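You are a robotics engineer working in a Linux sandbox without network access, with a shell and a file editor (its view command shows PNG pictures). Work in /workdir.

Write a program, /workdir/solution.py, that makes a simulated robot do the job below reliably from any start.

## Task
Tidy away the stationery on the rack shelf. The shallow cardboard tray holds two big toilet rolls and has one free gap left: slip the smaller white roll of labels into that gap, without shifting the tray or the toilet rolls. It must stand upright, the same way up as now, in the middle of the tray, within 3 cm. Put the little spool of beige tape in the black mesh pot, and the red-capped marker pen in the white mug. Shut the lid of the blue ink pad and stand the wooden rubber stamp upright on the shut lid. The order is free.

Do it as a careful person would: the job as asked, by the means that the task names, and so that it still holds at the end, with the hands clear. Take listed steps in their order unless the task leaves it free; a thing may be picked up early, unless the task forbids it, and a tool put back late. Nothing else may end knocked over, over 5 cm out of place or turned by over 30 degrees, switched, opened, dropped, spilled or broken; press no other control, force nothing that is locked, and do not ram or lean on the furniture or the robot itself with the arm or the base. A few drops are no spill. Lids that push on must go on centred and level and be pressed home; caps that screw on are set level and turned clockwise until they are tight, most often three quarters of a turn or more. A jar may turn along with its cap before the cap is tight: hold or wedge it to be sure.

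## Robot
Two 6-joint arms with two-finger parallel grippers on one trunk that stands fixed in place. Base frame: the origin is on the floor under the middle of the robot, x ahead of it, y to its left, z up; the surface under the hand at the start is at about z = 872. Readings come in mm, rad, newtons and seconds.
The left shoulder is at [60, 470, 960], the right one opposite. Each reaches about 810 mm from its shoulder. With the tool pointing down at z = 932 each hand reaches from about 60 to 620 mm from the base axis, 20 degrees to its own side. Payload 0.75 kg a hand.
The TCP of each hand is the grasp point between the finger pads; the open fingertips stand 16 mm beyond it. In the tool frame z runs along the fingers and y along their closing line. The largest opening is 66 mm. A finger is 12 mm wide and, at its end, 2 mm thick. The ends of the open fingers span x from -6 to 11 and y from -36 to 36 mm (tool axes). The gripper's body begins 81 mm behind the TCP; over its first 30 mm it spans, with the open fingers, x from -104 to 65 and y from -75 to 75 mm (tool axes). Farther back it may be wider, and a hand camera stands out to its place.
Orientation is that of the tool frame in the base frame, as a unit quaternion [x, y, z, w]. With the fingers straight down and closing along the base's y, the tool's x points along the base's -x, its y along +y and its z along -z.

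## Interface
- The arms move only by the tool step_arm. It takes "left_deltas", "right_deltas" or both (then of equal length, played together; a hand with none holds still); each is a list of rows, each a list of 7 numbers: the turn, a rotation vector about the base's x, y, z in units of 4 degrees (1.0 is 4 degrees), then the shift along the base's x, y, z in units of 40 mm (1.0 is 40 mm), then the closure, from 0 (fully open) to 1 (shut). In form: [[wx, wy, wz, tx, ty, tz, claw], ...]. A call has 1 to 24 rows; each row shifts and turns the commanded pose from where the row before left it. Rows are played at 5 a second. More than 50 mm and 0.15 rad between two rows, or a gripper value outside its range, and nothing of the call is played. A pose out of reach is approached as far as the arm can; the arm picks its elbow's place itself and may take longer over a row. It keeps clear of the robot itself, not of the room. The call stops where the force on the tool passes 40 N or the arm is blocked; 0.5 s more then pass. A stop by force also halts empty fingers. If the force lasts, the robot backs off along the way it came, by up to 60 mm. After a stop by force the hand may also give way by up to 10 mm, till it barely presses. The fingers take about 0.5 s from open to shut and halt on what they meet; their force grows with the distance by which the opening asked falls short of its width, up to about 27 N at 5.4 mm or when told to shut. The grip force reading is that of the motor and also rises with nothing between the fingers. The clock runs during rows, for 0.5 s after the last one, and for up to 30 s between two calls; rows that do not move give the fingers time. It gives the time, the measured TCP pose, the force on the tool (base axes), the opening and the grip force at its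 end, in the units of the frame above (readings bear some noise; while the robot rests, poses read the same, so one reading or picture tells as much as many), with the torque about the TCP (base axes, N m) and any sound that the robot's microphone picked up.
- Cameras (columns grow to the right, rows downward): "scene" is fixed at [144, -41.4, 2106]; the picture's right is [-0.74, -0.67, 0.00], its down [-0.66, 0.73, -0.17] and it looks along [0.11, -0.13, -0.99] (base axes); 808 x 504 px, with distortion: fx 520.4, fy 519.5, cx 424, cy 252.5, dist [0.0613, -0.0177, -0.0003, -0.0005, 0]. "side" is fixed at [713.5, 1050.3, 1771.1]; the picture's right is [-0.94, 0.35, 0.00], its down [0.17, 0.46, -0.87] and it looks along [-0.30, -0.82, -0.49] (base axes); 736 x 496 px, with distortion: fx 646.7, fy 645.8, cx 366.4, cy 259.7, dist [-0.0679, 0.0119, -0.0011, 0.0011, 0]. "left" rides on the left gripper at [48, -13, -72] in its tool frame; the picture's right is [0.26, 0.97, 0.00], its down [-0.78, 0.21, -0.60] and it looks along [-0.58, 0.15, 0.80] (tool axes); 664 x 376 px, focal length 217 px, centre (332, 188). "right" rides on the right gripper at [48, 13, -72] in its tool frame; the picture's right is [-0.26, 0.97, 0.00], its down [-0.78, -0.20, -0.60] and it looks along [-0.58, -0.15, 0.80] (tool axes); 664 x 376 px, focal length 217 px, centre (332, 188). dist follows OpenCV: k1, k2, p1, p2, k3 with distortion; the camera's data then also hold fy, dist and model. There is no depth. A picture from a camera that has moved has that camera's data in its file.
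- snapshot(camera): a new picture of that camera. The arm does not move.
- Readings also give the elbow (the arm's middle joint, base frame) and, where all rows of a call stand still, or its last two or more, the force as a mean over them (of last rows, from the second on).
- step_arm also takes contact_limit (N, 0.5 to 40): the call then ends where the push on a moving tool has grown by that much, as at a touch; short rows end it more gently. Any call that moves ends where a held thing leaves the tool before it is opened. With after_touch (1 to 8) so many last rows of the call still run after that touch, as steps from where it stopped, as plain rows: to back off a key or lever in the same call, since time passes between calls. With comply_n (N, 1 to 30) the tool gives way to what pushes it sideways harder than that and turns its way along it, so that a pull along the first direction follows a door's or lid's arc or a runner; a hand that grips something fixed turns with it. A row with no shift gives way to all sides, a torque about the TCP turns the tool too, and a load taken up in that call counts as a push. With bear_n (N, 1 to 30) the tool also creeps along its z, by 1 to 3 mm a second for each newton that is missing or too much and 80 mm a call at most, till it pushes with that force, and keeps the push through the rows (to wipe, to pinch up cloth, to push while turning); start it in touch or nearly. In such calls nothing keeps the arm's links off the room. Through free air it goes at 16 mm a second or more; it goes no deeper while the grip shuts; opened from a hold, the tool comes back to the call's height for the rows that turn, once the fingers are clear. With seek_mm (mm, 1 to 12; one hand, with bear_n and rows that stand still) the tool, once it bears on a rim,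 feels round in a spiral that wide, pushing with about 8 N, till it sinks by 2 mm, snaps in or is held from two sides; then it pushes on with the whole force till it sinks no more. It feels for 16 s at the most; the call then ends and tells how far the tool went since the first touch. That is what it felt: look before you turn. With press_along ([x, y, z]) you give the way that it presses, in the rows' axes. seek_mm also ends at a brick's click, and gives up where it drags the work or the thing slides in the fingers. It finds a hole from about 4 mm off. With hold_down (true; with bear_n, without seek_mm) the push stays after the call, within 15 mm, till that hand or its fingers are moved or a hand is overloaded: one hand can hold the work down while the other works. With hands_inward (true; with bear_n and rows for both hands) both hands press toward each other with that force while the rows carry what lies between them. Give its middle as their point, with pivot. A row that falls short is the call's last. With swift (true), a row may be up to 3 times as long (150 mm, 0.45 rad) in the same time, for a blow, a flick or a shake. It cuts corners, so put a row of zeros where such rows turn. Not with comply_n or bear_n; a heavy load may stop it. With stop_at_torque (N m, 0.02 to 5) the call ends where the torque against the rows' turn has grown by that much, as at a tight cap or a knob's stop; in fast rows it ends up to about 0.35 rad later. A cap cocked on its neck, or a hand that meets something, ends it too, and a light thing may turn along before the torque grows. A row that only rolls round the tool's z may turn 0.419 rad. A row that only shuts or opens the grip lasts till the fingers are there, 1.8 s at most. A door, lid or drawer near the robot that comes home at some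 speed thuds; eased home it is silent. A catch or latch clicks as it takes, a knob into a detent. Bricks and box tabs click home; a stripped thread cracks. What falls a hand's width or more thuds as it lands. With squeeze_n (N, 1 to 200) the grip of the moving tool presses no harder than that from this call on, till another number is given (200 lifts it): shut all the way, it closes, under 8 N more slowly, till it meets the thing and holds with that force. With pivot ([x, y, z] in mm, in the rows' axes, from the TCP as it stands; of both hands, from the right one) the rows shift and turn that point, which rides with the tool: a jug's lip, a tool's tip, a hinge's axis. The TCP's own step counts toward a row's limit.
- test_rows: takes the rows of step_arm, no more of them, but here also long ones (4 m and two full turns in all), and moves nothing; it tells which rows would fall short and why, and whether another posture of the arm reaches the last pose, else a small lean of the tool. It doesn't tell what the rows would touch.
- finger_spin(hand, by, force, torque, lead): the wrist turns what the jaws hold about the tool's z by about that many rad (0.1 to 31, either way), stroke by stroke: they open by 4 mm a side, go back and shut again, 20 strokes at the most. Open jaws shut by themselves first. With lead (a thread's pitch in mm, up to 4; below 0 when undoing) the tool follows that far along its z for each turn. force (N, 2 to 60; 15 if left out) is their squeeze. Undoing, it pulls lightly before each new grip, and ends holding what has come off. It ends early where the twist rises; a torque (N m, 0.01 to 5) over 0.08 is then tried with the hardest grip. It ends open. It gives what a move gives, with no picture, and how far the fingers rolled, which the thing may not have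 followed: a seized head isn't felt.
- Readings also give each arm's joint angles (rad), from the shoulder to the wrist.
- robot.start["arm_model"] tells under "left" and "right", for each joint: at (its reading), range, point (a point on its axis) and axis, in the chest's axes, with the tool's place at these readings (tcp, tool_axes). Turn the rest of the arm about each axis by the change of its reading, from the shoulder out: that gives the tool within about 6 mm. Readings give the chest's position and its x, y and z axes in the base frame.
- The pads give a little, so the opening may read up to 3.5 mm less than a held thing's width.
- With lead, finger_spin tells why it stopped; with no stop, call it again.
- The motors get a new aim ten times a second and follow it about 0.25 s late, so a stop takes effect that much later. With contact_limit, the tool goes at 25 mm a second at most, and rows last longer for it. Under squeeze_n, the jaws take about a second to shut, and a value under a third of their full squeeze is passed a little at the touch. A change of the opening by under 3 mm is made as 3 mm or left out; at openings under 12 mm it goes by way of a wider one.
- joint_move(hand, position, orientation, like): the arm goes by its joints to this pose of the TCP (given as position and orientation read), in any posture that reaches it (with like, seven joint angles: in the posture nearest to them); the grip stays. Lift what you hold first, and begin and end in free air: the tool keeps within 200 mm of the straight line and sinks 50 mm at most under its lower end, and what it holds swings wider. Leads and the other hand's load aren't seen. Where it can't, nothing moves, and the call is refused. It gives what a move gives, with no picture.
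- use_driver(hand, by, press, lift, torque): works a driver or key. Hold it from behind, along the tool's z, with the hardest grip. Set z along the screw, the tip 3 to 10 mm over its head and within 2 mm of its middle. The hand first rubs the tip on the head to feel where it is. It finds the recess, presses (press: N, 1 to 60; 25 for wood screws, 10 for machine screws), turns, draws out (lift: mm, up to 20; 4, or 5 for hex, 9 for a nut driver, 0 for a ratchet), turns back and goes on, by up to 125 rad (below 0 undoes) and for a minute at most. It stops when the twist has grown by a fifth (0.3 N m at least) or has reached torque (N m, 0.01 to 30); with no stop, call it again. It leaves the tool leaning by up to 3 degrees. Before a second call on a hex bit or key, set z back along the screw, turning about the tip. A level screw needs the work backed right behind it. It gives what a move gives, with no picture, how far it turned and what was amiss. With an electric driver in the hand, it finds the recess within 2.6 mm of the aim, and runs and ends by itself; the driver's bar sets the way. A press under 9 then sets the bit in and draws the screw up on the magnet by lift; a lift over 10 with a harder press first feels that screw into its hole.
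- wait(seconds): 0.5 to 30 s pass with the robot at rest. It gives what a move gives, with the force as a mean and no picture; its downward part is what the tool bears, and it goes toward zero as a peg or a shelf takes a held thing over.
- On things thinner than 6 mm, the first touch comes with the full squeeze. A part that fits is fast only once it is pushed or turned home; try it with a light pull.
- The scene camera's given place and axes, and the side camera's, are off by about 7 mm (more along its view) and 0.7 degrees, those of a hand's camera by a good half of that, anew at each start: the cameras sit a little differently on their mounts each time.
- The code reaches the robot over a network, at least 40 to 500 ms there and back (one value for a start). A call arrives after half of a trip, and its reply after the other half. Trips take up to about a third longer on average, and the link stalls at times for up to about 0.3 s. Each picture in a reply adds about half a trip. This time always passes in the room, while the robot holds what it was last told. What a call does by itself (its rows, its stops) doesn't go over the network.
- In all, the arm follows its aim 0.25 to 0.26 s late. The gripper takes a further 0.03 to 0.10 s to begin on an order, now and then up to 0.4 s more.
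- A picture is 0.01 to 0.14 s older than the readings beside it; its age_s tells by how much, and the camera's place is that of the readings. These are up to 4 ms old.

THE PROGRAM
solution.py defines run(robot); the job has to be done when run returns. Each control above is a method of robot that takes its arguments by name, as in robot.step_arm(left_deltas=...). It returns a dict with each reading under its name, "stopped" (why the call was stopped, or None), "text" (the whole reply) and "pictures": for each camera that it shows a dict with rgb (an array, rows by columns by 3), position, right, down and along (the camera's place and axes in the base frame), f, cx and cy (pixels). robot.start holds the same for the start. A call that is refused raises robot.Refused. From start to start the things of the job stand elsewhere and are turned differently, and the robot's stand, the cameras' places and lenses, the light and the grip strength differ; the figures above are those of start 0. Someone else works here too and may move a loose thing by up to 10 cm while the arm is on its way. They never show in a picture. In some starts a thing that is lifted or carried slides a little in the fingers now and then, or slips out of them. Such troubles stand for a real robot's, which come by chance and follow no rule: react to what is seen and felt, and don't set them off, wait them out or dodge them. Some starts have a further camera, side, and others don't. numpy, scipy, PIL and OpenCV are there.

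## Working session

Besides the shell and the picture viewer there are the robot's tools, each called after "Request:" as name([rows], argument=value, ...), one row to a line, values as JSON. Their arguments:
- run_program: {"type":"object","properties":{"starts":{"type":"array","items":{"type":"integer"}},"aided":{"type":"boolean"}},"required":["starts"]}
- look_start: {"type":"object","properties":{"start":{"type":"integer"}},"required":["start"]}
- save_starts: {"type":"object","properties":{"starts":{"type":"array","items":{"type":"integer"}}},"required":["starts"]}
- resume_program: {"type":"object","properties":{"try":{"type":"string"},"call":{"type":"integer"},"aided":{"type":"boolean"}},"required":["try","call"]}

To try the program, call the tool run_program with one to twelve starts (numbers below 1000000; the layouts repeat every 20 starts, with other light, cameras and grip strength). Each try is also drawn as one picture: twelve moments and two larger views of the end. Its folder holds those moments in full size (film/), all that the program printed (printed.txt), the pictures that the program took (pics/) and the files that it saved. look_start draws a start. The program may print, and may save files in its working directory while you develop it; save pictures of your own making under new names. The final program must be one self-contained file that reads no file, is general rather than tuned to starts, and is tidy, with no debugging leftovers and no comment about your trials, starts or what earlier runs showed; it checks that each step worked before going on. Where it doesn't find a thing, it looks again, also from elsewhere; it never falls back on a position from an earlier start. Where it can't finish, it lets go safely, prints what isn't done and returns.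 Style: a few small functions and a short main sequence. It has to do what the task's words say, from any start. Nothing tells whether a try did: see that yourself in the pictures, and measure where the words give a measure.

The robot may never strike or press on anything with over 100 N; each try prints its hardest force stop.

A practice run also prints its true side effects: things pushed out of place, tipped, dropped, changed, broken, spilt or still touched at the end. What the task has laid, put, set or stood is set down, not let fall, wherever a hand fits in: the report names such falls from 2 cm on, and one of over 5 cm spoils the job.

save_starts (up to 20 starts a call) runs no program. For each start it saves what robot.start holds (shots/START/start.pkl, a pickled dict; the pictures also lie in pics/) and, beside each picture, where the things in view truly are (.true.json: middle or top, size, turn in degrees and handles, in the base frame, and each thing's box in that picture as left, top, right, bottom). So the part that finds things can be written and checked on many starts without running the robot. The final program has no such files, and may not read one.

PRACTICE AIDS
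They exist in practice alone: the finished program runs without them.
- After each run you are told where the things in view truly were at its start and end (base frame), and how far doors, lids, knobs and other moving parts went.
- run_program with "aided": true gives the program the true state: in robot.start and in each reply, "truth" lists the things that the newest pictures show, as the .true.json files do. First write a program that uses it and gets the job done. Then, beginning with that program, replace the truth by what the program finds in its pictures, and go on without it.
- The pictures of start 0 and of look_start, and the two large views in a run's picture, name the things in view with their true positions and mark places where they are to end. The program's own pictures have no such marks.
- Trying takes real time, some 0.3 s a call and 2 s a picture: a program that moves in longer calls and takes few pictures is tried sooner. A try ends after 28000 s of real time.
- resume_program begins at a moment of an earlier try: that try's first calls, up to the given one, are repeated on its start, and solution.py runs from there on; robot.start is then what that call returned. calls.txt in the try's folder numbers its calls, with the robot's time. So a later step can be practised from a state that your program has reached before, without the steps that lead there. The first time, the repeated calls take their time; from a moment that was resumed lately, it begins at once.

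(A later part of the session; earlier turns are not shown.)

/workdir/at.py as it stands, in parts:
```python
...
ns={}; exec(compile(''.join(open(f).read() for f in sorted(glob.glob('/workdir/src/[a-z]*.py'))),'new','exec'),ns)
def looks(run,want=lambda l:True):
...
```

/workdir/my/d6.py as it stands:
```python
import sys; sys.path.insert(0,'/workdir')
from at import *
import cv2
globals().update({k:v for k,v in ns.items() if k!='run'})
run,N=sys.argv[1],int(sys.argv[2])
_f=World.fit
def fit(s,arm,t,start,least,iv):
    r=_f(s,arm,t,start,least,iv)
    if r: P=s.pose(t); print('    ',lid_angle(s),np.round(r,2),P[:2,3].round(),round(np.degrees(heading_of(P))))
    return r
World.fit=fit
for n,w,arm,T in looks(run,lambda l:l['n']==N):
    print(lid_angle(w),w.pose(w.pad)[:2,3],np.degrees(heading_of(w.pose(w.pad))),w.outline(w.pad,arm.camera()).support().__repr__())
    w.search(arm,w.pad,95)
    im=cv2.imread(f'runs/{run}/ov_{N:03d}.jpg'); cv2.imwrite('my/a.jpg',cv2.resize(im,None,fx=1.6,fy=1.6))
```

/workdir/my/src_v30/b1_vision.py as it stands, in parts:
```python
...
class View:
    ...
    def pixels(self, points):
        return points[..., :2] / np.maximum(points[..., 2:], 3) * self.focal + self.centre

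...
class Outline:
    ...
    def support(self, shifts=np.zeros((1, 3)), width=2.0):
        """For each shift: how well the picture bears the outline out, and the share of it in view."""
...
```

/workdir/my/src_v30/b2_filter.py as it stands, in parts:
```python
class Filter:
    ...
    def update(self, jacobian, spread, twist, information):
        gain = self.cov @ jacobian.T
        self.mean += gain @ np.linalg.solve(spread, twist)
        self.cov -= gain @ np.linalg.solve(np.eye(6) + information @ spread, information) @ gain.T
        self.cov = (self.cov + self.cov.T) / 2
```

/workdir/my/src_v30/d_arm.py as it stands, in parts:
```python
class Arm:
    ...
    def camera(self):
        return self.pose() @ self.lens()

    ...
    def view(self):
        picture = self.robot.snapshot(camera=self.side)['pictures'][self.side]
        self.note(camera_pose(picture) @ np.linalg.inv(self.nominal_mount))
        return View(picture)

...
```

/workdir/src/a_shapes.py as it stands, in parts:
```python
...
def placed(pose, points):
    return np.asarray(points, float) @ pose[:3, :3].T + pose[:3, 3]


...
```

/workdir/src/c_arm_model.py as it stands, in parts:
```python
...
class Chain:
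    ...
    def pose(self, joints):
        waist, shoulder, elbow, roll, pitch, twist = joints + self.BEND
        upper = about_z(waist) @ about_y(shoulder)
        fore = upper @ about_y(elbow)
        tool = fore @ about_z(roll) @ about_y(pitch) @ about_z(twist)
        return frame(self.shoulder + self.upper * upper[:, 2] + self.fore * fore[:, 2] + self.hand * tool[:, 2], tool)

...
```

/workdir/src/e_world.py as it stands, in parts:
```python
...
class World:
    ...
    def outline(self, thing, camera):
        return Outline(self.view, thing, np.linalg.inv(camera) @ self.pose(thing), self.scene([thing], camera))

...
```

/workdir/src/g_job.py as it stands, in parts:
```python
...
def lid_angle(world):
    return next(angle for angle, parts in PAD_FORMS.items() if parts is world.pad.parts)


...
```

```bash
cd /workdir && cat src/g_job.py
```

```text
# ---------------------------------------------------------------- the job

def labels_are_in_gap(world):
    for thing in (*world.rolls, world.labels):
        world.inspect(thing)
    pose = np.linalg.inv(world.pose(world.tray)) @ world.pose(world.labels)
    return np.hypot(*pose[:2, 3]) < 27 and pose[2, 3] < 10 and pose[2, 2] > 0.98


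def put_labels_in_gap(world):
    """One finger goes into the core, not so deep that it wedges. The roll comes in where the gap widens."""
    def goal(values, _):
        return world.pose(world.tray) @ frame((0, 17, 4.5), about_z(values[0])), 0
    grasps = [all_round(pinch((-1.2, side * 22, 41.5), 0, depth=16)) for side in (-1, 1)]
    direction = UP + 0.3 * world.pose(world.tray)[:3, 1]
    Errand(world, world.labels, world.rolls[0], grasps, 38, 24, goal, [(-np.pi, np.pi)], direction).run()


def holds(world, container, thing, shows_in):
    """Whether a thing is not to be seen on the shelf, while it shows in the container at the pose in view."""
    for _ in range(2):
        if not thing.missing:
            return False
        thing.stowed = False
        arm = world.inspect(container)
        pose = np.linalg.inv(arm.camera()) @ world.pose(container)
        if thing.missing and shows_in(pose):
            thing.stowed = True
            return True
    return False


def stow(world, thing, container, grasps, opening, width, stem, least_fall):
    """Lower a thing into a container as far as the hand fits. `stem(grasp)` is the frame at its lower end."""
    def goal(values, grasp):
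        yaw, lean_x, lean_y, x, y, fall = values
        foot = world.pose(container)[:3, 3] + (x, y, container.hollow[1] + 1 + fall)
        pose = frame(foot, spin((lean_x, lean_y, 0)) @ about_z(yaw)) @ np.linalg.inv(stem(grasp))
        return pose, 0.6 * fall + 2 * max(fall - 38, 0) + 12 * np.hypot(lean_x, lean_y) + 0.3 * np.hypot(x, y)
    bounds = [(-np.pi, np.pi), (-0.35, 0.35), (-0.35, 0.35), (-14, 14), (-14, 14), (least_fall, 46)]
    Errand(world, thing, container, grasps, opening, width, goal, bounds, touches_down=least_fall < 5).run()
    thing.missing = True


def tape_is_in_pot(world):
    bottom = lathe((30, 10), (30, 35))
    return holds(world, world.pot, world.tape, lambda pot: world.view.area(placed(pot, bottom), BEIGE) > 500)


def put_tape_in_pot(world):
    """The spool is held by its upper pin, so that the fingers follow it into the pot."""
    grasps = [all_round(pinch((0, 0, 32 + 5 * np.cos(tilt) + 5 * np.sin(tilt)), 0, tilt), 10 * tilt)
              for tilt in np.array([10, 20, 30, 40]) * DEG]
    stow(world, world.tape, world.pot, grasps, 18, 6.5, lambda _: np.eye(4), 18)


def pen_is_in_mug(world):
    def sticks_out_of(cup):
        def best(poses, shifts, in_view):
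            return best_pose(world.view, world.pen, cup @ poses, shifts @ cup[:3, :3].T, in_view, [(world.mug, cup)])
        support, pose = best(across_rim, box(*2 * [range(-36, 37, 3)], [0]), 0.4)
        if support > 0.42:
            world.expect(world.pen, world.pose(world.mug) @ np.linalg.inv(cup) @ pose, (5, 5, 2, 5, 5, 8))
            return False
        return best(standing, box(*3 * [range(-9, 10, 3)]), 0.12)[0] > 0.45
    across_rim = [frame(95 * UP, about_z(yaw * DEG)) @ frame((-44, 0, 0)) for yaw in range(0, 360, 8)]
    standing = [frame(axes=about_z(yaw * DEG)) @ frame((x, 0, 10), about_y(lean * DEG)) @ np.linalg.inv(end)
                for yaw, (x, lean), end in product(ANY_YAW, ((0, 3), (0, 12), (-5, 21), (-18, 28)), PEN_ENDS)]
    return holds(world, world.mug, world.pen, sticks_out_of)


def find_handle(world):
    """Narrow the room that is kept for the mug's handle to the sides where a look leaves it possible."""
    camera = world.inspect(world.mug).camera()
    cup, others = np.linalg.inv(camera) @ world.pose(world.mug), world.scene((), camera)
    handles = [mug_handle(yaw * DEG) for yaw in range(0, 360, 6)]
    support, share = np.hstack([Outline(world.view, handle, cup, others).support() for handle in handles])
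    scores = np.where(share > 0.3, support, 0.2)
    possible = [handle.parts[0] for handle, score in zip(handles, scores) if score > 0.7 * scores.max()]
    world.mug.solids = [world.mug.parts[0], *possible]


def put_pen_in_mug(world):
    """The pen is taken aslant near one end, so that the other end can hang down; the cap's clip grips badly."""
    def grasp_at(x, tilt, roll, lean):
        pose = frame(PEN_AXIS * UP, about_x(lean)) @ pinch((x, 0, 0), np.pi * (x > 44), tilt, roll, depth=16)
        lowest = placed(pose, np.vstack(finger_hulls(17)))[:, 2].min()
        return pose @ frame((0, 0, (1.5 - lowest) / pose[2, 2])), 8 * roll + 40 * abs(lean) + 7 * (x < 44)
    grasps = [[grasp_at(x, tilt * DEG, roll, lean * DEG) for lean in range(-24, 25, 8)]
              for x, tilt, roll in product((14, 76, -6, 94), (20, 31, 42, 8), (0, np.pi))]
    if world.pen.handled and apart(world.pose(world.pen), world.pose(world.mug), 0) < 190:
        find_handle(world)
    stow(world, world.pen, world.mug, grasps, 32, 17, lambda grasp: PEN_ENDS[int(grasp[0, 3] < 44)], 2)


def lid_angle(world):
    return next(angle for angle, parts in PAD_FORMS.items() if parts is world.pad.parts)


def lid_is_shut(world):
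    world.reconsider(world.pad)
    return lid_angle(world) == SHUT


def approach_pad(world, stroke, bounds, opening):
    """Plan a stroke of the fingers at the ink pad and bring them to its start; returns the arm and the stroke.

    `stroke(values)` gives the tool's poses and their cost, for values within `bounds`."""
    def plan(arm):
        past_all, past_others = risk_meter(world, arm, opening), risk_meter(world, arm, opening, [world.pad])

        def cost(values):
            poses, extra = stroke(values)
            return extra + past_all(way_in(arm, poses[0], PICK_HEIGHTS)) + past_others(poses[::2])
        return *minimise(cost, bounds), arm
    plans = [plan(arm) for arm in world.arms if world.distance(arm, world.pad) < REACH]
    risk, values, arm = min(plans, key=lambda item: item[0], default=(np.inf, None, None))
    if risk > TOO_RISKY:
        raise NoWay('no safe way to the ink pad')
    planned = world.pose(world.pad)
    world.use(arm).travel(shifted(stroke(values)[0][0], PICK_HEIGHTS[0] * UP))
    arm.grip(opening)
    for height in (55, 30, 0):
        arm.settle(shifted(stroke(values)[0][0], height * UP), 12, 2)
        world.watch(arm, world.pad, planned)
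    return arm, [arm.chain.within_reach(pose) for pose in stroke(values)[0]]


def lid_grasp(angle, side, roll, slant):
    """The tool's pose in the lid's frame: a flat lid is pinched by a side wall, a standing one by its top edge."""
    if angle == FLAT:
        axes = about_x(slant) @ about_z(np.copysign(np.pi / 2, roll))
        tips = np.copysign(53.2, side), -44, 5.5 - 4.9 * abs(np.sin(slant))
    else:
        axes, tips = about_z(slant) @ about_x(-np.pi / 2) @ about_z(np.pi * (roll > 0)), (0, -60, 3.5)
    return frame(tips - axes @ (5.3, 0, 16), axes)


def lead_lid(world, last_angle, goal):
    """The open lid is pinched and set at an angle, while the pad slides toward a goal as far as the wrist allows.

    The hinge is kept just off the shelf, or the pinch would twist. The fingers leave toward the lid's inside."""
    def stroke(values):
        side, roll, slant, share, turn = values
        pad, grasp = world.pose(world.pad), lid_grasp(angle, side, roll, slant)
        way = between(pad, goal)
        twist = np.r_[share * way[:2], 0, 0, 0, way[5] + turn]
        path = [moved(pad, k * twist) @ lid_frame(angle + k * (last_angle - angle)) @ grasp
                for k in np.linspace(0, 1, 19)]
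        poses = [path[0] @ frame((0, 0, -14)), *(shifted(pose, min(2 * i, 6) * UP) for i, pose in enumerate(path))]
        return [*poses, path[-1]], 10 * (1 - share) + 28 * abs(turn) + 10 * abs(slant)
    angle = lid_angle(world)
    opening, leeway = (16, 1.9) if angle == FLAT else (30, 0.3)
    arm, poses = approach_pad(world, stroke, [(-1, 1), (-1, 1), (-0.95, 0.95), (0, 1), (-leeway, leeway)], opening)
    arm.settle(poses[1], 4)
    lid = poses[-1] @ np.linalg.inv(poses[1]) @ world.pose(world.pad) @ lid_frame(angle)
    arm.grip(0)
    arm.follow(poses[2:])
    pad = lid @ np.linalg.inv(lid_frame(last_angle))
    world.expect(world.pad, frame((*pad[:2, 3], SHELF), about_z(heading_of(pad))), (8, 8, 0.3, 0.1, 0.1, 8))
    world.pad.parts = PAD_FORMS[last_angle]
    arm.grip(opening)
    arm.line(shifted(poses[-1], -20 * lid[:3, 2]), 5)
    arm.withdraw()


def fold_lid(world):
    """The shut fingertips come down behind the standing lid and lead it round its hinge."""
    def stroke(values):
        tips = [placed(world.pose(world.pad) @ lid_frame(angle), (0, -54, 8)) for angle in np.linspace(122, 0, 21)]
        return [pinch(tip + 5 * np.sin(values[1]) * UP, *values, depth=16) for tip in tips], 20 * values[1]
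    arm, poses = approach_pad(world, stroke, [(-np.pi, np.pi), (0, 0.7), (-np.pi, np.pi)], 0)
    arm.follow(poses)
    arm.line(poses[-1])
    world.pad.parts = PAD_FORMS[SHUT]
    arm.withdraw()


def shut_lid(world):
    """A lid that has fallen flat is raised first, and a pad that has been turned is led back first.

    Where there is no way to do either, the pad is drawn toward the left arm, or the lid is shut where it is."""
    pad, angle = world.pose(world.pad), lid_angle(world)
    if angle == FLAT or abs(between(world.pad_place, pad)[5]) > 26 * DEG:
        with suppress(NoWay):
            return lead_lid(world, UPRIGHT, world.pad_place)
    if angle == FLAT:
        return lead_lid(world, FLAT, shifted(pad, (world.left.home[:3, 3] - pad[:3, 3]) * (0.25, 0.25, 0)))
    return fold_lid(world)


def pad_is_in_place(world):
    if not lid_is_shut(world):
        raise Lost('the lid is not shut')
    astray = between(world.pad_place, world.pose(world.pad))
    return np.linalg.norm(astray[:3]) < 38 and abs(np.sin(astray[5])) < 0.4


def push_pad_back(world):
    """The open fingers push against one side of the shut pad."""
    def stroke(values):
        side, roll, tilt = values
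        pad, heading = world.pose(world.pad), round(side) * np.pi / 2
        facing, back = pad[:3, :3] @ about_z(heading), between(pad, world.pad_place)
        ahead, aside, _ = back[:3] @ facing
        ahead = max(ahead, 10)
        shift = facing @ (ahead, np.clip(aside, -0.4 * ahead, 0.4 * ahead), 0)
        twist = np.r_[shift, 0, 0, np.clip(np.arctan(np.tan(back[5])), -ahead / 150, ahead / 150)]
        tip = about_z(heading) @ (-8 - (36 if round(side) % 2 else 54.5), 0, 7)
        pusher = pinch(tip, heading, tilt, np.pi * (roll > 0), depth=16)
        poses = [moved(pad, share * twist) @ pusher for share in np.linspace(0, 1, 20)]
        return [shifted(poses[0], -16 * facing[:, 0]), *poses], 0.8 * np.linalg.norm(back[:3] - shift)
    arm, poses = approach_pad(world, stroke, [(-2.49, 1.49), (-1, 1), (-0.4, 0.6)], 46)
    before = world.pose(world.pad)
    arm.follow(poses[1:])
    world.expect(world.pad, poses[-1] @ np.linalg.inv(poses[1]) @ before, (8, 8, 0.3, 0.1, 0.1, 8))
    arm.line(poses[-3])
    arm.withdraw()


def stamp_is_on_lid(world):
    if not lid_is_shut(world):
        raise Setback('the lid is not shut')
    world.inspect(world.stamp)
    pose = np.linalg.inv(world.pose(world.pad)) @ world.pose(world.stamp)
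    return np.hypot(*pose[:2, 3]) < 20 and pose[2, 3] > 8 and pose[2, 2] > 0.98


def stand_stamp_on_lid(world):
    def goal(values, _):
        return world.pose(world.pad) @ frame((0, 0, 17), about_z(values[0])), 4 * abs(np.sin(values[0]))
    grasps = [all_round(pinch((0, 0, 60), 0, tilt * DEG, roll, depth=3), 0.35 * tilt + 4 * roll)
              for tilt, roll in product(range(0, 85, 12), (0, np.pi))]
    Errand(world, world.stamp, world.pad, grasps, 56, 29, goal, [(-np.pi, np.pi)]).run()


STEPS = (('the label roll is not in the gap', labels_are_in_gap, put_labels_in_gap),
         ('the tape is not in the pot', tape_is_in_pot, put_tape_in_pot),
         ('the lid is not shut', lid_is_shut, shut_lid),
         ('the ink pad is out of its place', pad_is_in_place, push_pad_back),
         ('the stamp is not on the lid', stamp_is_on_lid, stand_stamp_on_lid),
         ('the pen is not in the mug', pen_is_in_mug, put_pen_in_mug))


def achieve(world, is_done, do, tries=6):
    """Do a step until a look shows that it is done."""
    for left in range(tries, -1, -1):
        try:
            if is_done(world):
                return True
            if left:
                do(world)
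        except Setback as setback:
            print('setback:', setback)
            world.working.back_off()
            if isinstance(setback, Lost):
                break
    return False


def run(robot):
    world = World(robot)
    succeeds(world.sweep, world.things)
    for _ in ('do', 'make sure'):
        undone = [complaint for complaint, is_done, do in STEPS if not achieve(world, is_done, do)]
    succeeds(world.working.travel, world.working.home)
    print('not done: ' + '; '.join(undone) if undone else 'all done')
```

```bash
cd /workdir && cat src/a_shapes.py
```

```text
"""Tidy the stationery on the rack shelf.

Each thing is a small 3-D model whose outlines are fitted to the hand cameras' pictures. One Kalman
filter holds the places of the things and the errors of the arms, so moves are planned in true
coordinates. Lengths are in mm, poses are 4 x 4 matrices.
"""
from contextlib import suppress
from dataclasses import dataclass
from itertools import product

import cv2
import numpy as np
from scipy.linalg import block_diag
from scipy.optimize import differential_evolution
from scipy.spatial import ConvexHull
from scipy.spatial.transform import Rotation

SHELF = 872.0
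WORK_AREA = np.array([(160, -760), (735, 330)])
UP = np.array([0.0, 0.0, 1.0])
PADS = np.array([5.3, 0.0, 9.0])  # the middle between the finger pads, in the tool frame
DEG = np.pi / 180


# ---------------------------------------------------------------- geometry

def spin(vector):
    return cv2.Rodrigues(np.asarray(vector, float))[0]


def about_x(angle):
    return spin((angle, 0, 0))


def about_y(angle):
    return spin((0, angle, 0))


def about_z(angle):
    return spin((0, 0, angle))


def frame(position=(0, 0, 0), axes=np.eye(3)):
    pose = np.eye(4)
    pose[:3, :3], pose[:3, 3] = axes, position
    return pose


def placed(pose, points):
    return np.asarray(points, float) @ pose[:3, :3].T + pose[:3, 3]


def shifted(pose, shift):
    return frame(pose[:3, 3] + shift, pose[:3, :3])


def heading_of(pose):
    return np.arctan2(pose[1, 0], pose[0, 0])


def between(start, goal):
    """Shift and rotation vector that lead from one pose to the other."""
    turn = Rotation.from_matrix(goal[:3, :3] @ start[:3, :3].T).as_rotvec()
    return np.r_[goal[:3, 3] - start[:3, 3], turn]


def apart(start, goal, lever):
    """How far apart two poses are, with a turn counted at the end of a lever."""
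    return np.linalg.norm(between(start, goal) * (1, 1, 1, lever, lever, lever))


def moved(pose, twist):
    return frame(pose[:3, 3] + twist[:3], spin(twist[3:]) @ pose[:3, :3])


def unit(vector):
    return vector / (np.linalg.norm(vector, axis=-1, keepdims=True) + 1e-9)


def box(xs, ys, zs):
    """All combinations of the coordinates: the corners of a box, or a grid."""
    return np.array(list(product(xs, ys, zs)), float)


def lathe(*rings, count=40):
    """Corners of a round body given as (radius, height) rings."""
    angles = np.arange(count) * 2 * np.pi / count
    return np.array([(r * np.cos(a), r * np.sin(a), z) for r, z in rings for a in angles])


def disc(radius, top):
    return lathe((radius, top - 0.2), (radius, top))


def rod(radius, start, end):
    """Corners of a round rod that lies on the shelf along x."""
    return lathe((radius, start), (radius, end), count=20)[:, ::-1] + (0, 0, PEN_AXIS)


def skin(hulls, spacing):
    """Points all over the surfaces of convex bodies."""
    weights = np.array([(i, j, 14 - i - j) for i in range(15) for j in range(15 - i)]) / 14
    points = np.vstack([*hulls, *((weights @ c[ConvexHull(c).simplices]).reshape(-1, 3) for c in hulls)])
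    return points[np.unique(points // spacing, axis=0, return_index=True)[1]]


# ---------------------------------------------------------------- models

def tint(rgb):
    """Log brightness, yellowness and redness; their differences hardly depend on the light."""
    mix = np.float32([[0.13, 0.5, 1.0], [0.13, 0.5, -1.0], [0.13, -1.0, 0.0]])
    return np.log(np.asarray(rgb, np.float32) + 20) @ mix


STEEL, PAPER, GREY, BLACK = (110, 120, 127), (170, 173, 171), (94, 96, 93), (46, 47, 50)
CORE, CARD, WOOD, BEIGE = (45, 37, 27), (83, 69, 51), (120, 101, 80), (149, 140, 104)
RED, BLUE, INK, SHADED = (131, 61, 61), (27, 37, 73), (24, 25, 28), (130, 131, 129)
REDDISH, PEN_AXIS, ANY_YAW = 0.25, 8.75, range(0, 360, 15)
PEN_ENDS = frame((-23, 0, PEN_AXIS), about_y(90 * DEG)), frame((110.6, 0, PEN_AXIS), about_y(-90 * DEG))
SHUT, UPRIGHT, OPEN, FLAT = 0, 88, 100, 180


class Part:
    """A convex piece of a thing. A clear part hides nothing; an unlined one shows no outline of its own."""

    def __init__(self, corners, colour, clear=False, lined=True):
        self.corners, self.tint, self.clear, self.lined = corners, tint(colour), clear, lined
        self.planes = np.unique(ConvexHull(corners).equations.round(4), axis=0)
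        self.centre = corners.mean(0)
        self.reach = np.linalg.norm(corners - self.centre, axis=1).max()

    def depth(self, eye, rays):
        """How far along each ray the part is met; infinite for a miss."""
        depths, aim = np.full(len(rays), np.inf), self.centre - eye
        close = (rays @ aim) ** 2 > (aim @ aim - self.reach ** 2) * np.einsum('ij,ij->i', rays, rays)
        if close.any():
            slope = self.planes[:, :3] @ rays[close].T + 1e-9
            crossing = -(self.planes[:, :3] @ eye + self.planes[:, 3])[:, None] / slope
            near = np.where(slope < 0, crossing, 0).max(0)
            depths[close] = np.where(near < np.where(slope > 0, crossing, np.inf).min(0), near, np.inf)
        return depths


class Thing:
    """A rigid model with its origin on the shelf.

    `clarity` is the support that a picture of it usually gives. A thing that is not round has `yaws` to try,
    and its first part's colour at the height `key`. Once disturbed, it may have come to rest otherwise:
    `upsets` lists the parts, pose and yaws for that. `solids` and `hollow` tell where a hand cannot go."""

    def __init__(self, name, parts, clarity=0.8, yaws=(0,), key=None, upsets=(), solids=None, hollow=None):
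        self.name, self.parts, self.clarity, self.key = name, parts, clarity, key
        self.rests, self.solids, self.hollow = [(parts, np.eye(4), yaws), *upsets], solids, hollow
        self.base = self.slot = self.holder = None
        self.missing, self.handled, self.stowed = True, False, False
        self.hints, self.missed_at, self.tried = [], [], []

    def hulls(self):
        return [part.corners for part in self.solids or self.parts]

    def distance(self, points):
        """Distance of points, given in the thing's frame, from its material."""
        gaps = np.min([(p.planes[:, :3] @ points.T + p.planes[:, 3:]).max(0) for p in self.solids or self.parts], 0)
        if self.hollow:
            radius, floor = self.hollow
            gaps = np.maximum(gaps, np.minimum(radius - np.hypot(*points[:, :2].T), points[:, 2] - floor))
        return gaps


def toilet_roll():
    body = Part(lathe((56, 4), (56, 100), (55.4, 101.8)), PAPER)
    floor = Part(lathe((88, 0), (88, 4), count=12), CARD, lined=False)
    return Thing('toilet roll', [body, Part(disc(20.3, 102), CORE), floor], 0.68, solids=[body])


def label_roll():
    parts = [Part(lathe((33.2, 0), (33.2, 51.8)), PAPER), Part(disc(11.6, 52), CORE)]
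    return Thing('label roll', parts, 0.75, upsets=[(parts, frame(13.5 * UP, about_x(24 * DEG)), ANY_YAW[::2])])


def tape_spool():
    pin = Part(lathe((3.9, 0), (3.9, 42), count=12), PAPER)
    parts = [Part(lathe((25, 11), (25, 30.6)), BEIGE), Part(disc(12.9, 31), PAPER), pin]
    return Thing('tape spool', parts, 0.82, upsets=[(parts, frame((0, 14, 1.8), about_x(27.5 * DEG)), ANY_YAW)])


def pen_pot():
    foot, rim = Part(lathe((39.6, 0), (39.6, 9)), BLACK), Part(lathe((40.1, 91.5), (40.1, 98)), BLACK, clear=True)
    with_margin = Part(lathe((40, 0), (52, 70), (52, 98)), BLACK)
    return Thing('mesh pot', [foot, rim], 0.62, solids=[with_margin], hollow=(37.5, 5))


def mug():
    body = Part(lathe((35, 0), (38, 6), (39.4, 94.8)), PAPER)
    any_handle = Part(lathe((50, 20), (77, 45), (77, 70), (60, 86), count=16), PAPER)
    return Thing('mug', [body, Part(disc(35.7, 95), GREY)], 0.52, solids=[body, any_handle], hollow=(34.5, 10))


def mug_handle(yaw):
    loop = lathe((25.5, -7), (29, -3.5), (29, 3.5), (25.5, 7), count=20)
    pose = frame(axes=about_z(yaw)) @ frame((47, 0, 55), about_x(90 * DEG))
    return Thing('handle', [Part(placed(pose, loop), SHADED)])


def marker_pen():
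    """The origin is under the middle of the cap, and x points to the tail."""
    parts = [Part(rod(8.6, -23, 24.4), RED), Part(rod(8.25, 24.4, 103.4), PAPER), Part(rod(8, 103.4, 110.6), RED)]
    yaws = range(0, 360, 5)
    propped = frame(5 * UP, about_y(-14 * DEG)), frame(27 * UP, about_y(14 * DEG))
    return Thing('marker pen', parts, yaws=yaws, key=PEN_AXIS, upsets=[(parts, rest, yaws) for rest in propped])


def rubber_stamp():
    block = np.vstack([box((-30.2, 30.2), (-14.3, 14.3), (3, 15.5)), box((-29, 29), (-13, 13), [17])])
    knob = lathe((7.6, 38), (13, 51), (15.2, 57), (15.5, 62), (14.5, 67.5), (11, 72.5), (4.6, 76.8), count=20)
    neck = lathe((7, 17), (7.6, 38), count=12)
    parts = [Part(corners, WOOD) for corners in (block, knob, neck)]
    toppled = (frame((0, 62, 14.3), about_x(89 * DEG)), frame((0, 59, -4), about_x(71 * DEG)),
               frame((-59, 0, 34), about_y(108 * DEG)))
    return Thing('stamp', parts, yaws=ANY_YAW[:12], key=62, upsets=[(parts, rest, ANY_YAW) for rest in toppled])


def lid_frame(angle):
    """The ink pad's hinge runs along x; the shut lid points from it along -y."""
    return frame((0, 36, 9), about_x(-angle * DEG))


PAD_FORMS = {angle: [Part(box((-54.5, 54.5), (-36, 36), (0, 8.5)), BLUE),
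                     Part(placed(lid_frame(angle), box((-54.5, 54.5), (-71.7, 0.5), (0, 7))), BLUE)]
             for angle in (SHUT, UPRIGHT, OPEN, FLAT)}


def ink_pad():
    upsets = [(PAD_FORMS[angle], np.eye(4), range(-48, 49, 8)) for angle in (SHUT, UPRIGHT, FLAT)]
    return Thing('ink pad', PAD_FORMS[OPEN], yaws=range(0, 360, 8), key=9, upsets=upsets)


def cardboard_tray():
    walls = [box(xs, ys, (0, 30)) for xs, ys in (((-150, 150), (-80, -77)), ((-150, 150), (77, 80)),
                                                 ((-150, -147), (-80, 80)), ((147, 150), (-80, 80)))]
    return Thing('tray', [Part(c, CARD) for c in walls + [box((-150, 150), (-80, 80), (0, 4))]])


def rack():
    """The goods at the back of the shelf and the rack's sides."""
    zones = (((635, 900), (-400, 500), (0, 108)), ((550, 900), (130, 500), (0, 108)),
             ((100, 900), (-900, -765), (0, 400)), ((100, 900), (535, 700), (0, 400)))
    return Thing('rack', [Part(box(*zone), STEEL) for zone in zones])


def finger_hulls(opening):
    """The tips, shafts and roots of the two fingers, in the tool frame."""
    sections = [(16, (0.4, 10.2), (-0.45, 1.15)), (-6, (-7.4, 14.7), (1.7, 10.6)), (-27, (-20, 20), (3.5, 21)),
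                (-42, (-27, 29), (4.5, 25)), (-60, (-20, 24), (5.5, 27))]
    return [np.vstack([box(xs, side * (opening / 2 + np.array(ys)), [z]) for z, xs, ys in sections[a:b]])
            for a, b in ((0, 2), (1, 3), (2, 5)) for side in (-1, 1)]


def gripper_skin(opening):
    """Points on the fingers, their carriage and rail, the motor, the cameras and the wrist."""
    carriage = box((-20, 20), (-opening / 2 - 26, opening / 2 + 26), (-82, -60))
    body = [box((-37, 29), (-75, 75), (-96, -70)), box((-113, 12), (-28, 28), (-130, -90)),
            box((40, 61), (-21, 21), (-92, -71))]
    wrist = box((-42, 42), (-42, 42), (-240, -127))
    return np.vstack([skin(finger_hulls(opening), 6), skin([carriage, *body], 12), skin([wrist], 25)])
```

```bash
cd /workdir && cat src/b1_vision.py src/f_handling.py
```

```text
# ---------------------------------------------------------------- pictures

class View:
    """A hand camera's picture. All points and poses given to it are in the camera's frame."""

    def __init__(self, picture):
        tints = cv2.GaussianBlur(tint(picture['rgb']), (0, 0), 0.7)
        self.image = np.dstack([tints, np.ones_like(tints[..., 0])])
        self.focal, self.centre = picture['f'], np.array([picture['cx'], picture['cy']]) - 0.5

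    def pixels(self, points):
        return points[..., :2] / np.maximum(points[..., 2:], 3) * self.focal + self.centre

    def rays(self, pixels):
        return np.c_[(pixels - self.centre) / self.focal, np.ones(len(pixels))]

    def cover(self, hulls):
        free = np.ones(self.image.shape[:2], np.uint8)
        for corners in hulls:
            cv2.fillConvexPoly(free, cv2.convexHull(self.pixels(corners).astype(np.int32)), 0)
        self.image[..., 3] = cv2.erode(free, np.ones((5, 5)))

    def at(self, pixels):
        """The tints at these pixels, and whether they are in free view."""
        values = cv2.remap(self.image, pixels.astype(np.float32), None, cv2.INTER_LINEAR)
        return values[..., :3], values[..., 3] > 0.99

    def contrast(self, pixels, normals, width):
        (inside, free), (outside, also_free) = self.at(pixels - width * normals), self.at(pixels + width * normals)
        return inside - outside, free & also_free

    def area(self, corners, colour):
        """How many square mm of a colour show within the outline of a convex body."""
        region = np.zeros(self.image.shape[:2], np.uint8)
        cv2.fillConvexPoly(region, cv2.convexHull(self.pixels(corners).astype(np.int32)), 1)
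        hues = self.image[region * self.image[..., 3] > 0][:, 1:3] - tint(STEEL)[1:]
        count = np.sum(likeness(hues, (tint(colour) - tint(STEEL))[1:]) > 0.85)
        return count * (corners[:, 2].mean() / self.focal) ** 2


def likeness(seen, expected):
    """1 for equal contrasts, 0 for unrelated ones, -1 for opposite ones."""
    size = np.einsum('...i,...i', seen, seen) + np.einsum('...i,...i', expected, expected)
    return 2 * np.einsum('...i,...i', seen, expected) / (size + 0.001)


def first_hits(rays, scene):
    """The depth and the tint of the first opaque part on each ray."""
    nearest, tints = np.full(len(rays), np.inf), np.tile(tint(STEEL), (len(rays), 1))
    for thing, pose in scene:
        eye, local = -pose[:3, 3] @ pose[:3, :3], rays @ pose[:3, :3]
        for part in thing.parts:
            if not part.clear:
                depth = part.depth(eye, local)
                tints[depth < nearest] = part.tint
                nearest = np.minimum(nearest, depth)
    return nearest, tints


def silhouette(view, corners, spacing=3.0):
    """Points along the outline of a convex body, and the outline's outward normals in the picture."""
    order = cv2.convexHull(view.pixels(corners).astype(np.float32), returnPoints=False).ravel()
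    ring = corners[np.r_[order, order[0]]]
    lengths = np.r_[0, np.cumsum(np.linalg.norm(np.diff(ring, axis=0), axis=1))]
    stations = np.arange(spacing / 2, lengths[-1], spacing)
    points = np.stack([np.interp(stations, lengths, column) for column in ring.T], 1)
    along = unit(np.diff(view.pixels(ring), axis=0))[np.searchsorted(lengths, stations) - 1]
    return points, along[:, ::-1] * (1, -1)


class Outline:
    """The edges that a thing would show at a pose, among other things."""

    def __init__(self, view, thing, pose, others=()):
        parts = [part for part in thing.parts if part.lined]
        pieces = [silhouette(view, placed(pose, part.corners)) for part in parts]
        points, normals = (np.vstack(column) for column in zip(*pieces))
        tints = np.repeat([part.tint for part in parts], [len(p) for p, _ in pieces], 0)
        outside = view.rays(view.pixels(points) + 0.8 * normals)
        depth, behind = first_hits(outside, [(thing, pose)])
        own = (depth > points[:, 2] - 3) & (np.abs(tints - behind).sum(1) > 0.03)
        self.size = max(own.sum(), 1)
        depth, behind = first_hits(outside[own], [(thing, pose), *others])
        shown = (depth > points[own, 2] - 3) & (points[own, 2] > 15)
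        self.view, self.points, self.normals = view, points[own][shown], normals[own][shown]
        self.contrasts = (tints[own] - behind)[shown]

    def support(self, shifts=np.zeros((1, 3)), width=2.0):
        """For each shift: how well the picture bears the outline out, and the share of it in view."""
        if not len(self.points):
            return np.zeros((2, len(shifts)))
        width = np.hypot(width, 0.8 * self.view.focal / self.points[:, 2:])
        seen, free = self.view.contrast(self.view.pixels(self.points + shifts[:, None]), self.normals, width)
        count, match = free.sum(1), likeness(seen, self.contrasts)
        return (match * np.abs(match) * free).sum(1) / (count + 0.05 * self.size), count / self.size

    def offsets(self, reach):
        """How many pixels along its normal each point's edge lies, and how far that can be trusted."""
        steps = np.arange(-reach - 1, reach + 1.1, 0.5)
        normals = self.normals[:, None]
        pixels = self.view.pixels(self.points)[:, None] + steps[:, None] * normals
        slope = np.linalg.norm(self.view.contrast(pixels, normals, 0.7)[0] * (2, 1, 1), axis=2)
        seen, free = self.view.contrast(pixels, normals, 1.8)
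        before, here, after = slope[:, :-2], slope[:, 1:-1], slope[:, 2:]
        quality = (likeness(seen, self.contrasts[:, None]).clip(0) + 0.3) * np.minimum(slope / 0.12, 1) * free
        quality = quality[:, 1:-1] * (here >= before) * (here > after)
        best = np.arange(len(quality)), np.argmax(quality * np.exp(-0.5 * (steps[1:-1] / reach) ** 2), 1)
        fine = 0.25 * (before - after)[best] / np.minimum((before - 2 * here + after)[best], -1e-6)
        return steps[1:-1][best[1]] + np.clip(fine, -0.5, 0.5), quality[best] / 1.3

    def gradients(self, origin):
        """Pixels that each point moves along its normal for a twist of the thing about `origin`."""
        depth = self.points[:, 2:]
        slant = -(self.normals * self.points[:, :2]).sum(1, keepdims=True) / depth
        by_shift = np.c_[self.normals, slant] * self.view.focal / depth
        return np.c_[by_shift, np.cross(self.points - origin, by_shift)]


def best_pose(view, thing, poses, shifts, in_view, others=()):
    """The best support among these poses, each with these shifts and that share in view, and the pose that has it."""
    best = -1, None
    for pose in poses:
        support, share = Outline(view, thing, pose, others).support(shifts)
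        scores = support * (share > in_view)
        if scores.max() > best[0]:
            best = scores.max(), shifted(pose, shifts[scores.argmax()])
    return best


def red_shown(view, thing, pose, shifts):
    """For each shift: how many square mm of a thing's red parts are red in the picture, less some for the rest."""
    pixels = view.pixels(placed(pose, np.vstack(thing.hulls()))).clip(0, view.image.shape[1::-1])
    (left, top), (right, bottom) = pixels.min(0), pixels.max(0) + 1
    rays = view.rays(np.mgrid[left:right:2, top:bottom:2].reshape(2, -1).T)
    depth, tints = first_hits(rays, [(thing, pose)])
    points = (rays * depth[:, None])[tints[:, 2] > REDDISH]
    if not len(points):
        return np.zeros(len(shifts))
    seen, free = view.at(view.pixels(points + shifts[:, None]))
    areas = (2 * points[:, 2] ** 2 / (points[:, 2] + shifts[:, 2:]) / view.focal) ** 2
    return (areas * free * np.where(seen[..., 2] > REDDISH, 1, -0.6)).sum(1)


def fit_outline(view, thing, pose, spread, others, start):
    """Fit a thing's pose, expected at `pose` with covariance `spread`, from `start` on.

    Returns the twist from `pose` to the fit and the information that the picture gives about it."""
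    twist, information = between(pose, start), np.zeros((6, 6))
    for reach in (7, 5, 3, 2, 2):
        now = moved(pose, twist)
        outline = Outline(view, thing, now, others)
        if len(outline.points) < 8:
            break
        (offsets, trust), gradients = outline.offsets(reach), outline.gradients(now[:3, 3])
        offsets = offsets + gradients @ twist
        noise = np.hypot(1.2, 0.8 * view.focal / outline.points[:, 2])
        for scale in (1, 0.5, 0.3):
            weights = trust / noise ** 2 / (1 + ((offsets - gradients @ twist) / (scale * reach)) ** 2)
            information = gradients.T @ (gradients * weights[:, None])
            twist = np.linalg.solve(np.eye(6) + spread @ information, spread @ gradients.T @ (weights * offsets))
    return twist, information


# ---------------------------------------------------------------- planning and handling

PICK_HEIGHTS, PLACE_HEIGHTS = (110, 60, 25, 0), (112, 75, 40, 12, 0)
TOO_RISKY, REACH = 90, 800


def pinch(point, heading, tilt=0.0, roll=0.0, depth=11):
    """The tool's pose when a point lies between the pads, `depth` beyond the TCP."""
    axes = tool_axes(heading, tilt, roll)
    return frame(point - axes @ (5.3, 0, depth), axes)


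def all_round(pose, cost=0.0):
    return [(frame(axes=about_z(turn * DEG)) @ pose, cost) for turn in range(0, 360, 10)]


def way_in(arm, pose, heights, direction=UP):
    """Poses that lead down to a pose."""
    return [arm.chain.within_reach(shifted(pose, h * direction)) if h else pose for h in heights]


def risk_meter(world, arm, opening, without=(), load=np.zeros((0, 3))):
    """A function that rates a list of tool poses by how near they come to joint limits and obstacles."""
    hand = gripper_skin(opening)
    obstacles = []
    for thing, pose in world.scene(without) + [(world.rack, frame(SHELF * UP))]:
        corners = placed(pose, np.vstack(thing.hulls()))
        obstacles.append((thing, np.linalg.inv(pose), corners.min(0) - 20, corners.max(0) + 20))

    def risk(poses):
        joints = np.array([arm.solve(pose) for pose in poses])
        beyond = np.maximum(Chain.RANGE[0] - joints, joints - Chain.RANGE[1]).max()
        total = 4 * np.exp(min(beyond / 0.08, 0)) + 2000 * max(beyond, 0) + 2 * np.abs(joints[:, 3]).max()
        total += 200 * (np.abs(np.diff(joints, axis=0)) > 1).any()
        overreach = [arm.chain.overreach(pose) for pose in poses]
        total += 10 * np.exp(min(overreach[-1], 0) / 12) + 10 * max(*overreach, 0)
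        points = np.vstack([placed(pose, hand) for pose in poses] + [placed(pose, load) + 8 * UP for pose in poses])
        heights = placed(poses[-1], hand)[:, 2] - SHELF
        total += 10 * max(-heights.min(), 0) ** 2
        gaps = [heights[hand[:, 2] < -10].min()]
        low_corner, high_corner = points.min(0), points.max(0)
        for thing, to_thing, low, high in obstacles:
            if (low < high_corner).all() and (high > low_corner).all():
                near = points[points[:, 2] < high[2]]
                near = near[((near > low) & (near < high)).all(1)]
                gaps.append(thing.distance(placed(to_thing, near)).min(initial=30))
        return total + sum(40 * np.exp(-gap / 3) if gap > 0 else 150 - 30 * gap for gap in gaps)
    return risk


def minimise(cost, bounds, start=None):
    best = differential_evolution(cost, bounds, x0=start, seed=0, popsize=max(8, 24 // len(bounds)), tol=0.02,
                                  maxiter=6 * len(bounds), mutation=(0.4, 0.9), recombination=0.85, polish=False)
    return best.fun, best.x


@dataclass
class Errand:
    """Taking a thing to a target and setting it down.

    `grasps` holds families of tool poses in the thing's frame, each pose with a cost; those of a family serve
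    equally well for setting down. The fingers open to `opening` round a `width`. `goal(values, grasp)` gives the
    thing's last pose and its cost, for values within `bounds`; the thing comes in against `direction`."""

    world: World
    thing: Thing
    target: Thing
    grasps: list
    opening: float
    width: float
    goal: callable
    bounds: list
    direction: tuple = (0, 0, 1)
    touches_down: bool = True

    def placing_cost(self, arm, grasp):
        load = placed(np.linalg.inv(grasp), skin(self.thing.hulls(), 7))
        risk = risk_meter(self.world, arm, self.width + 10, [self.thing], load)

        def cost(values):
            pose, extra = self.goal(values, grasp)
            return extra + risk(way_in(arm, pose @ grasp, PLACE_HEIGHTS, np.array(self.direction)))
        return cost

    def choose(self):
        """The arm, the grasp and the goal's values that are best for both ends of the errand.

        A pose of the tool that has been tried in vain is less welcome the next time."""
        def stale(pose):
            return sum(12 * np.exp(-apart(pose, earlier, 150) / 40) for earlier in self.thing.tried)
        world, picks, best = self.world, [], (2 * TOO_RISKY, None)
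        for arm in world.arms:
            if max(world.distance(arm, self.thing), world.distance(arm, self.target)) < REACH:
                risk = risk_meter(world, arm, self.opening, [self.thing])
                for family in self.grasps:
                    poses = [(world.pose(self.thing) @ grasp, extra) for grasp, extra in family]
                    costs = [extra + stale(pose) + risk(way_in(arm, pose, PICK_HEIGHTS)) for pose, extra in poses]
                    picks.append((min(costs), arm, family[np.argmin(costs)][0]))
        for cost, arm, grasp in sorted(picks, key=lambda pick: pick[0]):
            if cost < min(best[0] - 8, TOO_RISKY):
                placing, values = minimise(self.placing_cost(arm, grasp), self.bounds)
                if placing < TOO_RISKY and cost + placing < best[0]:
                    best = cost + placing, arm, grasp, values
        if best[1] is None:
            raise Setback(f'no safe way to take the {self.thing.name}')
        return best[1:]

    def pick(self, arm, grasp):
        world, thing = self.world, self.thing
        planned = world.pose(thing)
        thing.tried.append(planned @ grasp)
        world.use(arm).travel(way_in(arm, planned @ grasp, PICK_HEIGHTS)[0])
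        for height in PICK_HEIGHTS[1:-1]:
            arm.line(shifted(world.pose(thing) @ grasp, height * UP))
            world.watch(arm, thing, planned)
            if arm.opening > self.opening + 3:
                arm.grip(self.opening)
        arm.land(world.pose(thing) @ grasp)
        world.watch(arm, thing, planned)
        arm.grip(0)
        if abs(arm.opening - self.width) > 4:
            arm.grip(self.opening)
            raise Setback(f'the fingers missed the {thing.name}')
        origin = world.pose(thing)
        world.expect(thing, np.linalg.inv(arm.pose()) @ origin, world.HELD, arm)
        arm.load, thing.handled = thing, True
        if succeeds(arm.line, shifted(arm.pose(), 15 * UP), 5):
            world.look(arm)
        return origin

    def place(self, arm, values):
        world, direction = self.world, np.array(self.direction)
        world.inspect(self.target)
        planned, grasp = world.pose(self.target), arm.grasp()
        cost, values = minimise(self.placing_cost(arm, grasp), self.bounds, values)
        if cost > TOO_RISKY + 20:
            raise Setback(f'no safe way to set the {self.thing.name} down')

        def tool(height):
            return shifted(self.goal(values, arm.grasp())[0] @ arm.grasp(), height * direction)
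        world.use(arm).travel(tool(PLACE_HEIGHTS[0]))
        for height in PLACE_HEIGHTS[:-1]:
            arm.settle(tool(height), 12, 2)
            world.watch(arm, self.target, planned)
            if apart(grasp, arm.grasp(), 60) > 20 or self.placing_cost(arm, arm.grasp())(values) > cost + 40:
                raise Setback(f'the {self.thing.name} has slid in the fingers')
        arm.settle(tool(0), 4, 1.3, (12, 12) if self.touches_down else (10, 5, 5))

    def put_back(self, arm, origin):
        self.world.use(arm).travel(origin @ arm.grasp())
        arm.land(origin @ arm.grasp())

    def release(self, arm):
        self.world.expect(self.thing, self.world.pose(self.thing), (3, 3, 1.5, 3, 3, 5 if self.thing.key else 0))
        arm.load = None
        arm.grip(self.width + 10)
        succeeds(arm.line, shifted(arm.pose(), 35 * UP), 9)
        arm.back_off()

    def run(self):
        self.world.sweep([self.target])
        self.world.inspect(self.thing)
        if self.thing.tried or self.world.pose(self.thing)[2, 2] < 0.999:
            self.world.reconsider(self.thing)
        arm, grasp, values = self.choose()
        origin = self.pick(arm, grasp)
        for _ in range(4):
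            if arm.load and succeeds(self.place, arm, values):
                return self.release(arm)
        if arm.load:
            succeeds(self.put_back, arm, origin)
        if arm.load:
            self.release(arm)
        raise Setback(f'the {self.thing.name} has to be taken again')
```

```bash
cd /workdir && export OMP_NUM_THREADS=1 && cat at.py && python my/d6.py 047_start104 42 2>&1 | tail -20
```

```text
"""looks(run): yields (n, ns, world, arm, truth) with the present source, restored to each logged look"""
import pickle,glob,numpy as np
np.set_printoptions(precision=2, suppress=True, linewidth=200)
ns={}; exec(compile(''.join(open(f).read() for f in sorted(glob.glob('/workdir/src/[a-z]*.py'))),'new','exec'),ns)
def looks(run,want=lambda l:True):
    st,L=pickle.load(open(f'/workdir/runs/{run}/log.pkl','rb'))
    class R: start=st
    w=ns['World'](R); arms={a.side:a for a in w.arms}
    for l in pickle.load(open(f'/workdir/runs/{run}/looks.pkl','rb')):
        if not want(l): continue
        arm=arms[l['side']]; r=L[l['n']-1][2]
        for a,j in zip(w.arms,l['joints']): a.joints=j; a.load=None
        arm.opening=l['opening']; arm.load=None if l['load'] is None else w.things[l['load']]
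        w.belief.mean[:],w.belief.cov[:]=l['mean'],l['cov']
        for t,(base,h,m,s,hd,k) in zip(w.things,l['things']):
            t.base,t.holder,t.missing,t.stowed,t.handled,t.parts=base,arms.get(h),m,s,hd,t.rests[k][0]
        w.view=ns['View'](r['pictures'][arm.side])
        w.view.cover([ns['placed'](np.linalg.inv(arm.lens()),h) for h in ns['finger_hulls'](arm.opening)])
        yield l['n'],w,arm,{t['name']:t for t in r.get('truth') or []}
88 [420.62  73.74] -20.281097458073674 (array([0.58]), array([1.]))
     0 [1.04 1.  ] [422.  78.] -23
     0 [1.04 1.  ] [422.  78.] -23
     0 [1.04 1.  ] [422.  78.] -23
     0 [1.04 1.  ] [422.  78.] -23
     88 [0.72 1.  ] [421.  74.] -20
     88 [0.72 1.  ] [421.  74.] -20
     88 [0.73 1.  ] [421.  74.] -20
     88 [0.72 1.  ] [421.  74.] -20
```

View /workdir/my/a.jpg

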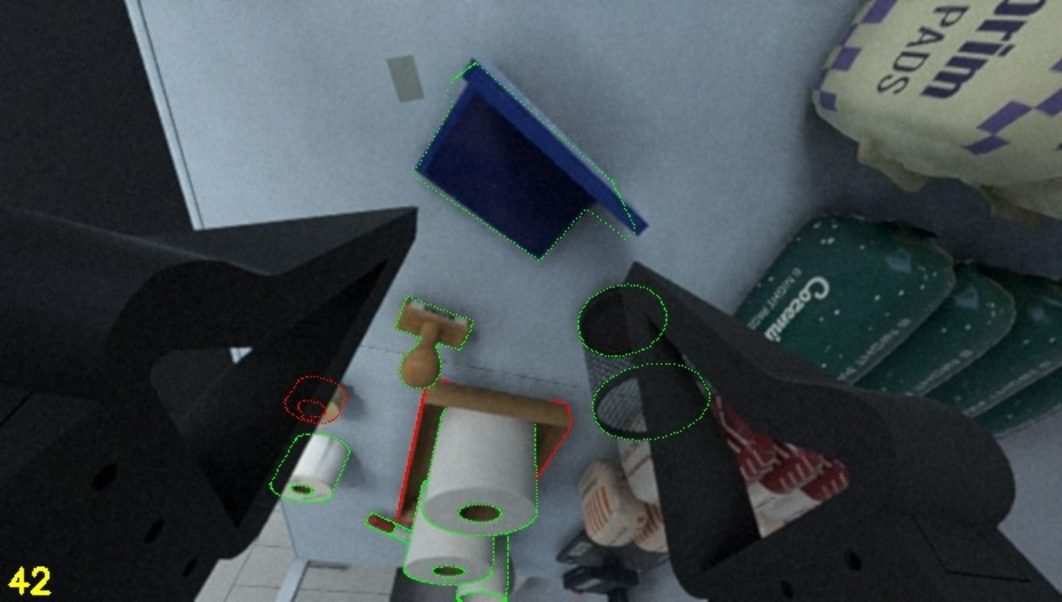

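```bash
cd /workdir && export OMP_NUM_THREADS=1 && ls runs | tail -40 | tr '\n' ' ' && cat > my/d7.py <<'EOF'
import sys; sys.path.insert(0,'/workdir')
from at import *
import cv2,glob,os
globals().update({k:v for k,v in ns.items() if k!='run'})
tiles=[]
for run in sorted(os.path.basename(p) for pat in sys.argv[1:] for p in glob.glob('/workdir/runs/'+pat)):
    st,L=pickle.load(open(f'/workdir/runs/{run}/log.pkl','rb'))
    got=0
    for n,w,arm,T in looks(run):
        if w.pad.missing or lid_angle(w)!=0: continue
        cam=np.linalg.inv(arm.camera())@w.pose(w.pad)
        if np.linalg.norm(cam[:3,3])>300: continue
        s,sh=w.outline(w.pad,arm.camera()).support()
        if sh[0]<0.9: continue
        src=w.view.pixels(placed(cam,[(-60,-42,16),(60,-42,16),(60,42,16),(-60,42,16)])).astype(np.float32)
        H=cv2.getPerspectiveTransform(src,np.float32([(0,140),(200,140),(200,0),(0,0)]))
        im=cv2.warpPerspective(L[n-1][2]['pictures'][arm.side]['rgb'],H,(200,140))[...,::-1].copy()
        cv2.putText(im,f'{run[:3]}_{run[-3:]}:{n}',(2,12),0,0.4,(0,255,255))
        tiles.append(im); got+=1
        if got>=1: break
while len(tiles)%6: tiles.append(tiles[0]*0)
cv2.imwrite('my/a.jpg',np.vstack([np.hstack(tiles[i:i+6]) for i in range(0,len(tiles),6)]))
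EOF
python my/d7.py '040_*' '038_*' '047_*' 2>&1 | tail
```

```text
040_start227 040_start228 040_start229 041_start230 041_start231 041_start232 041_start233 041_start234 041_start235 041_start236 041_start237 041_start238 041_start239 042_start240 042_start241 042_start242 042_start243 042_start244 042_start245 042_start246 042_start247 042_start248 042_start249 043_start240 044_start240 045_start240 046_start104 046_start105 046_start107 046_start109 046_start111 046_start112 046_start116 046_start117 047_start104 047_start105 047_start106 047_start111 047_start115 047_start117 
```

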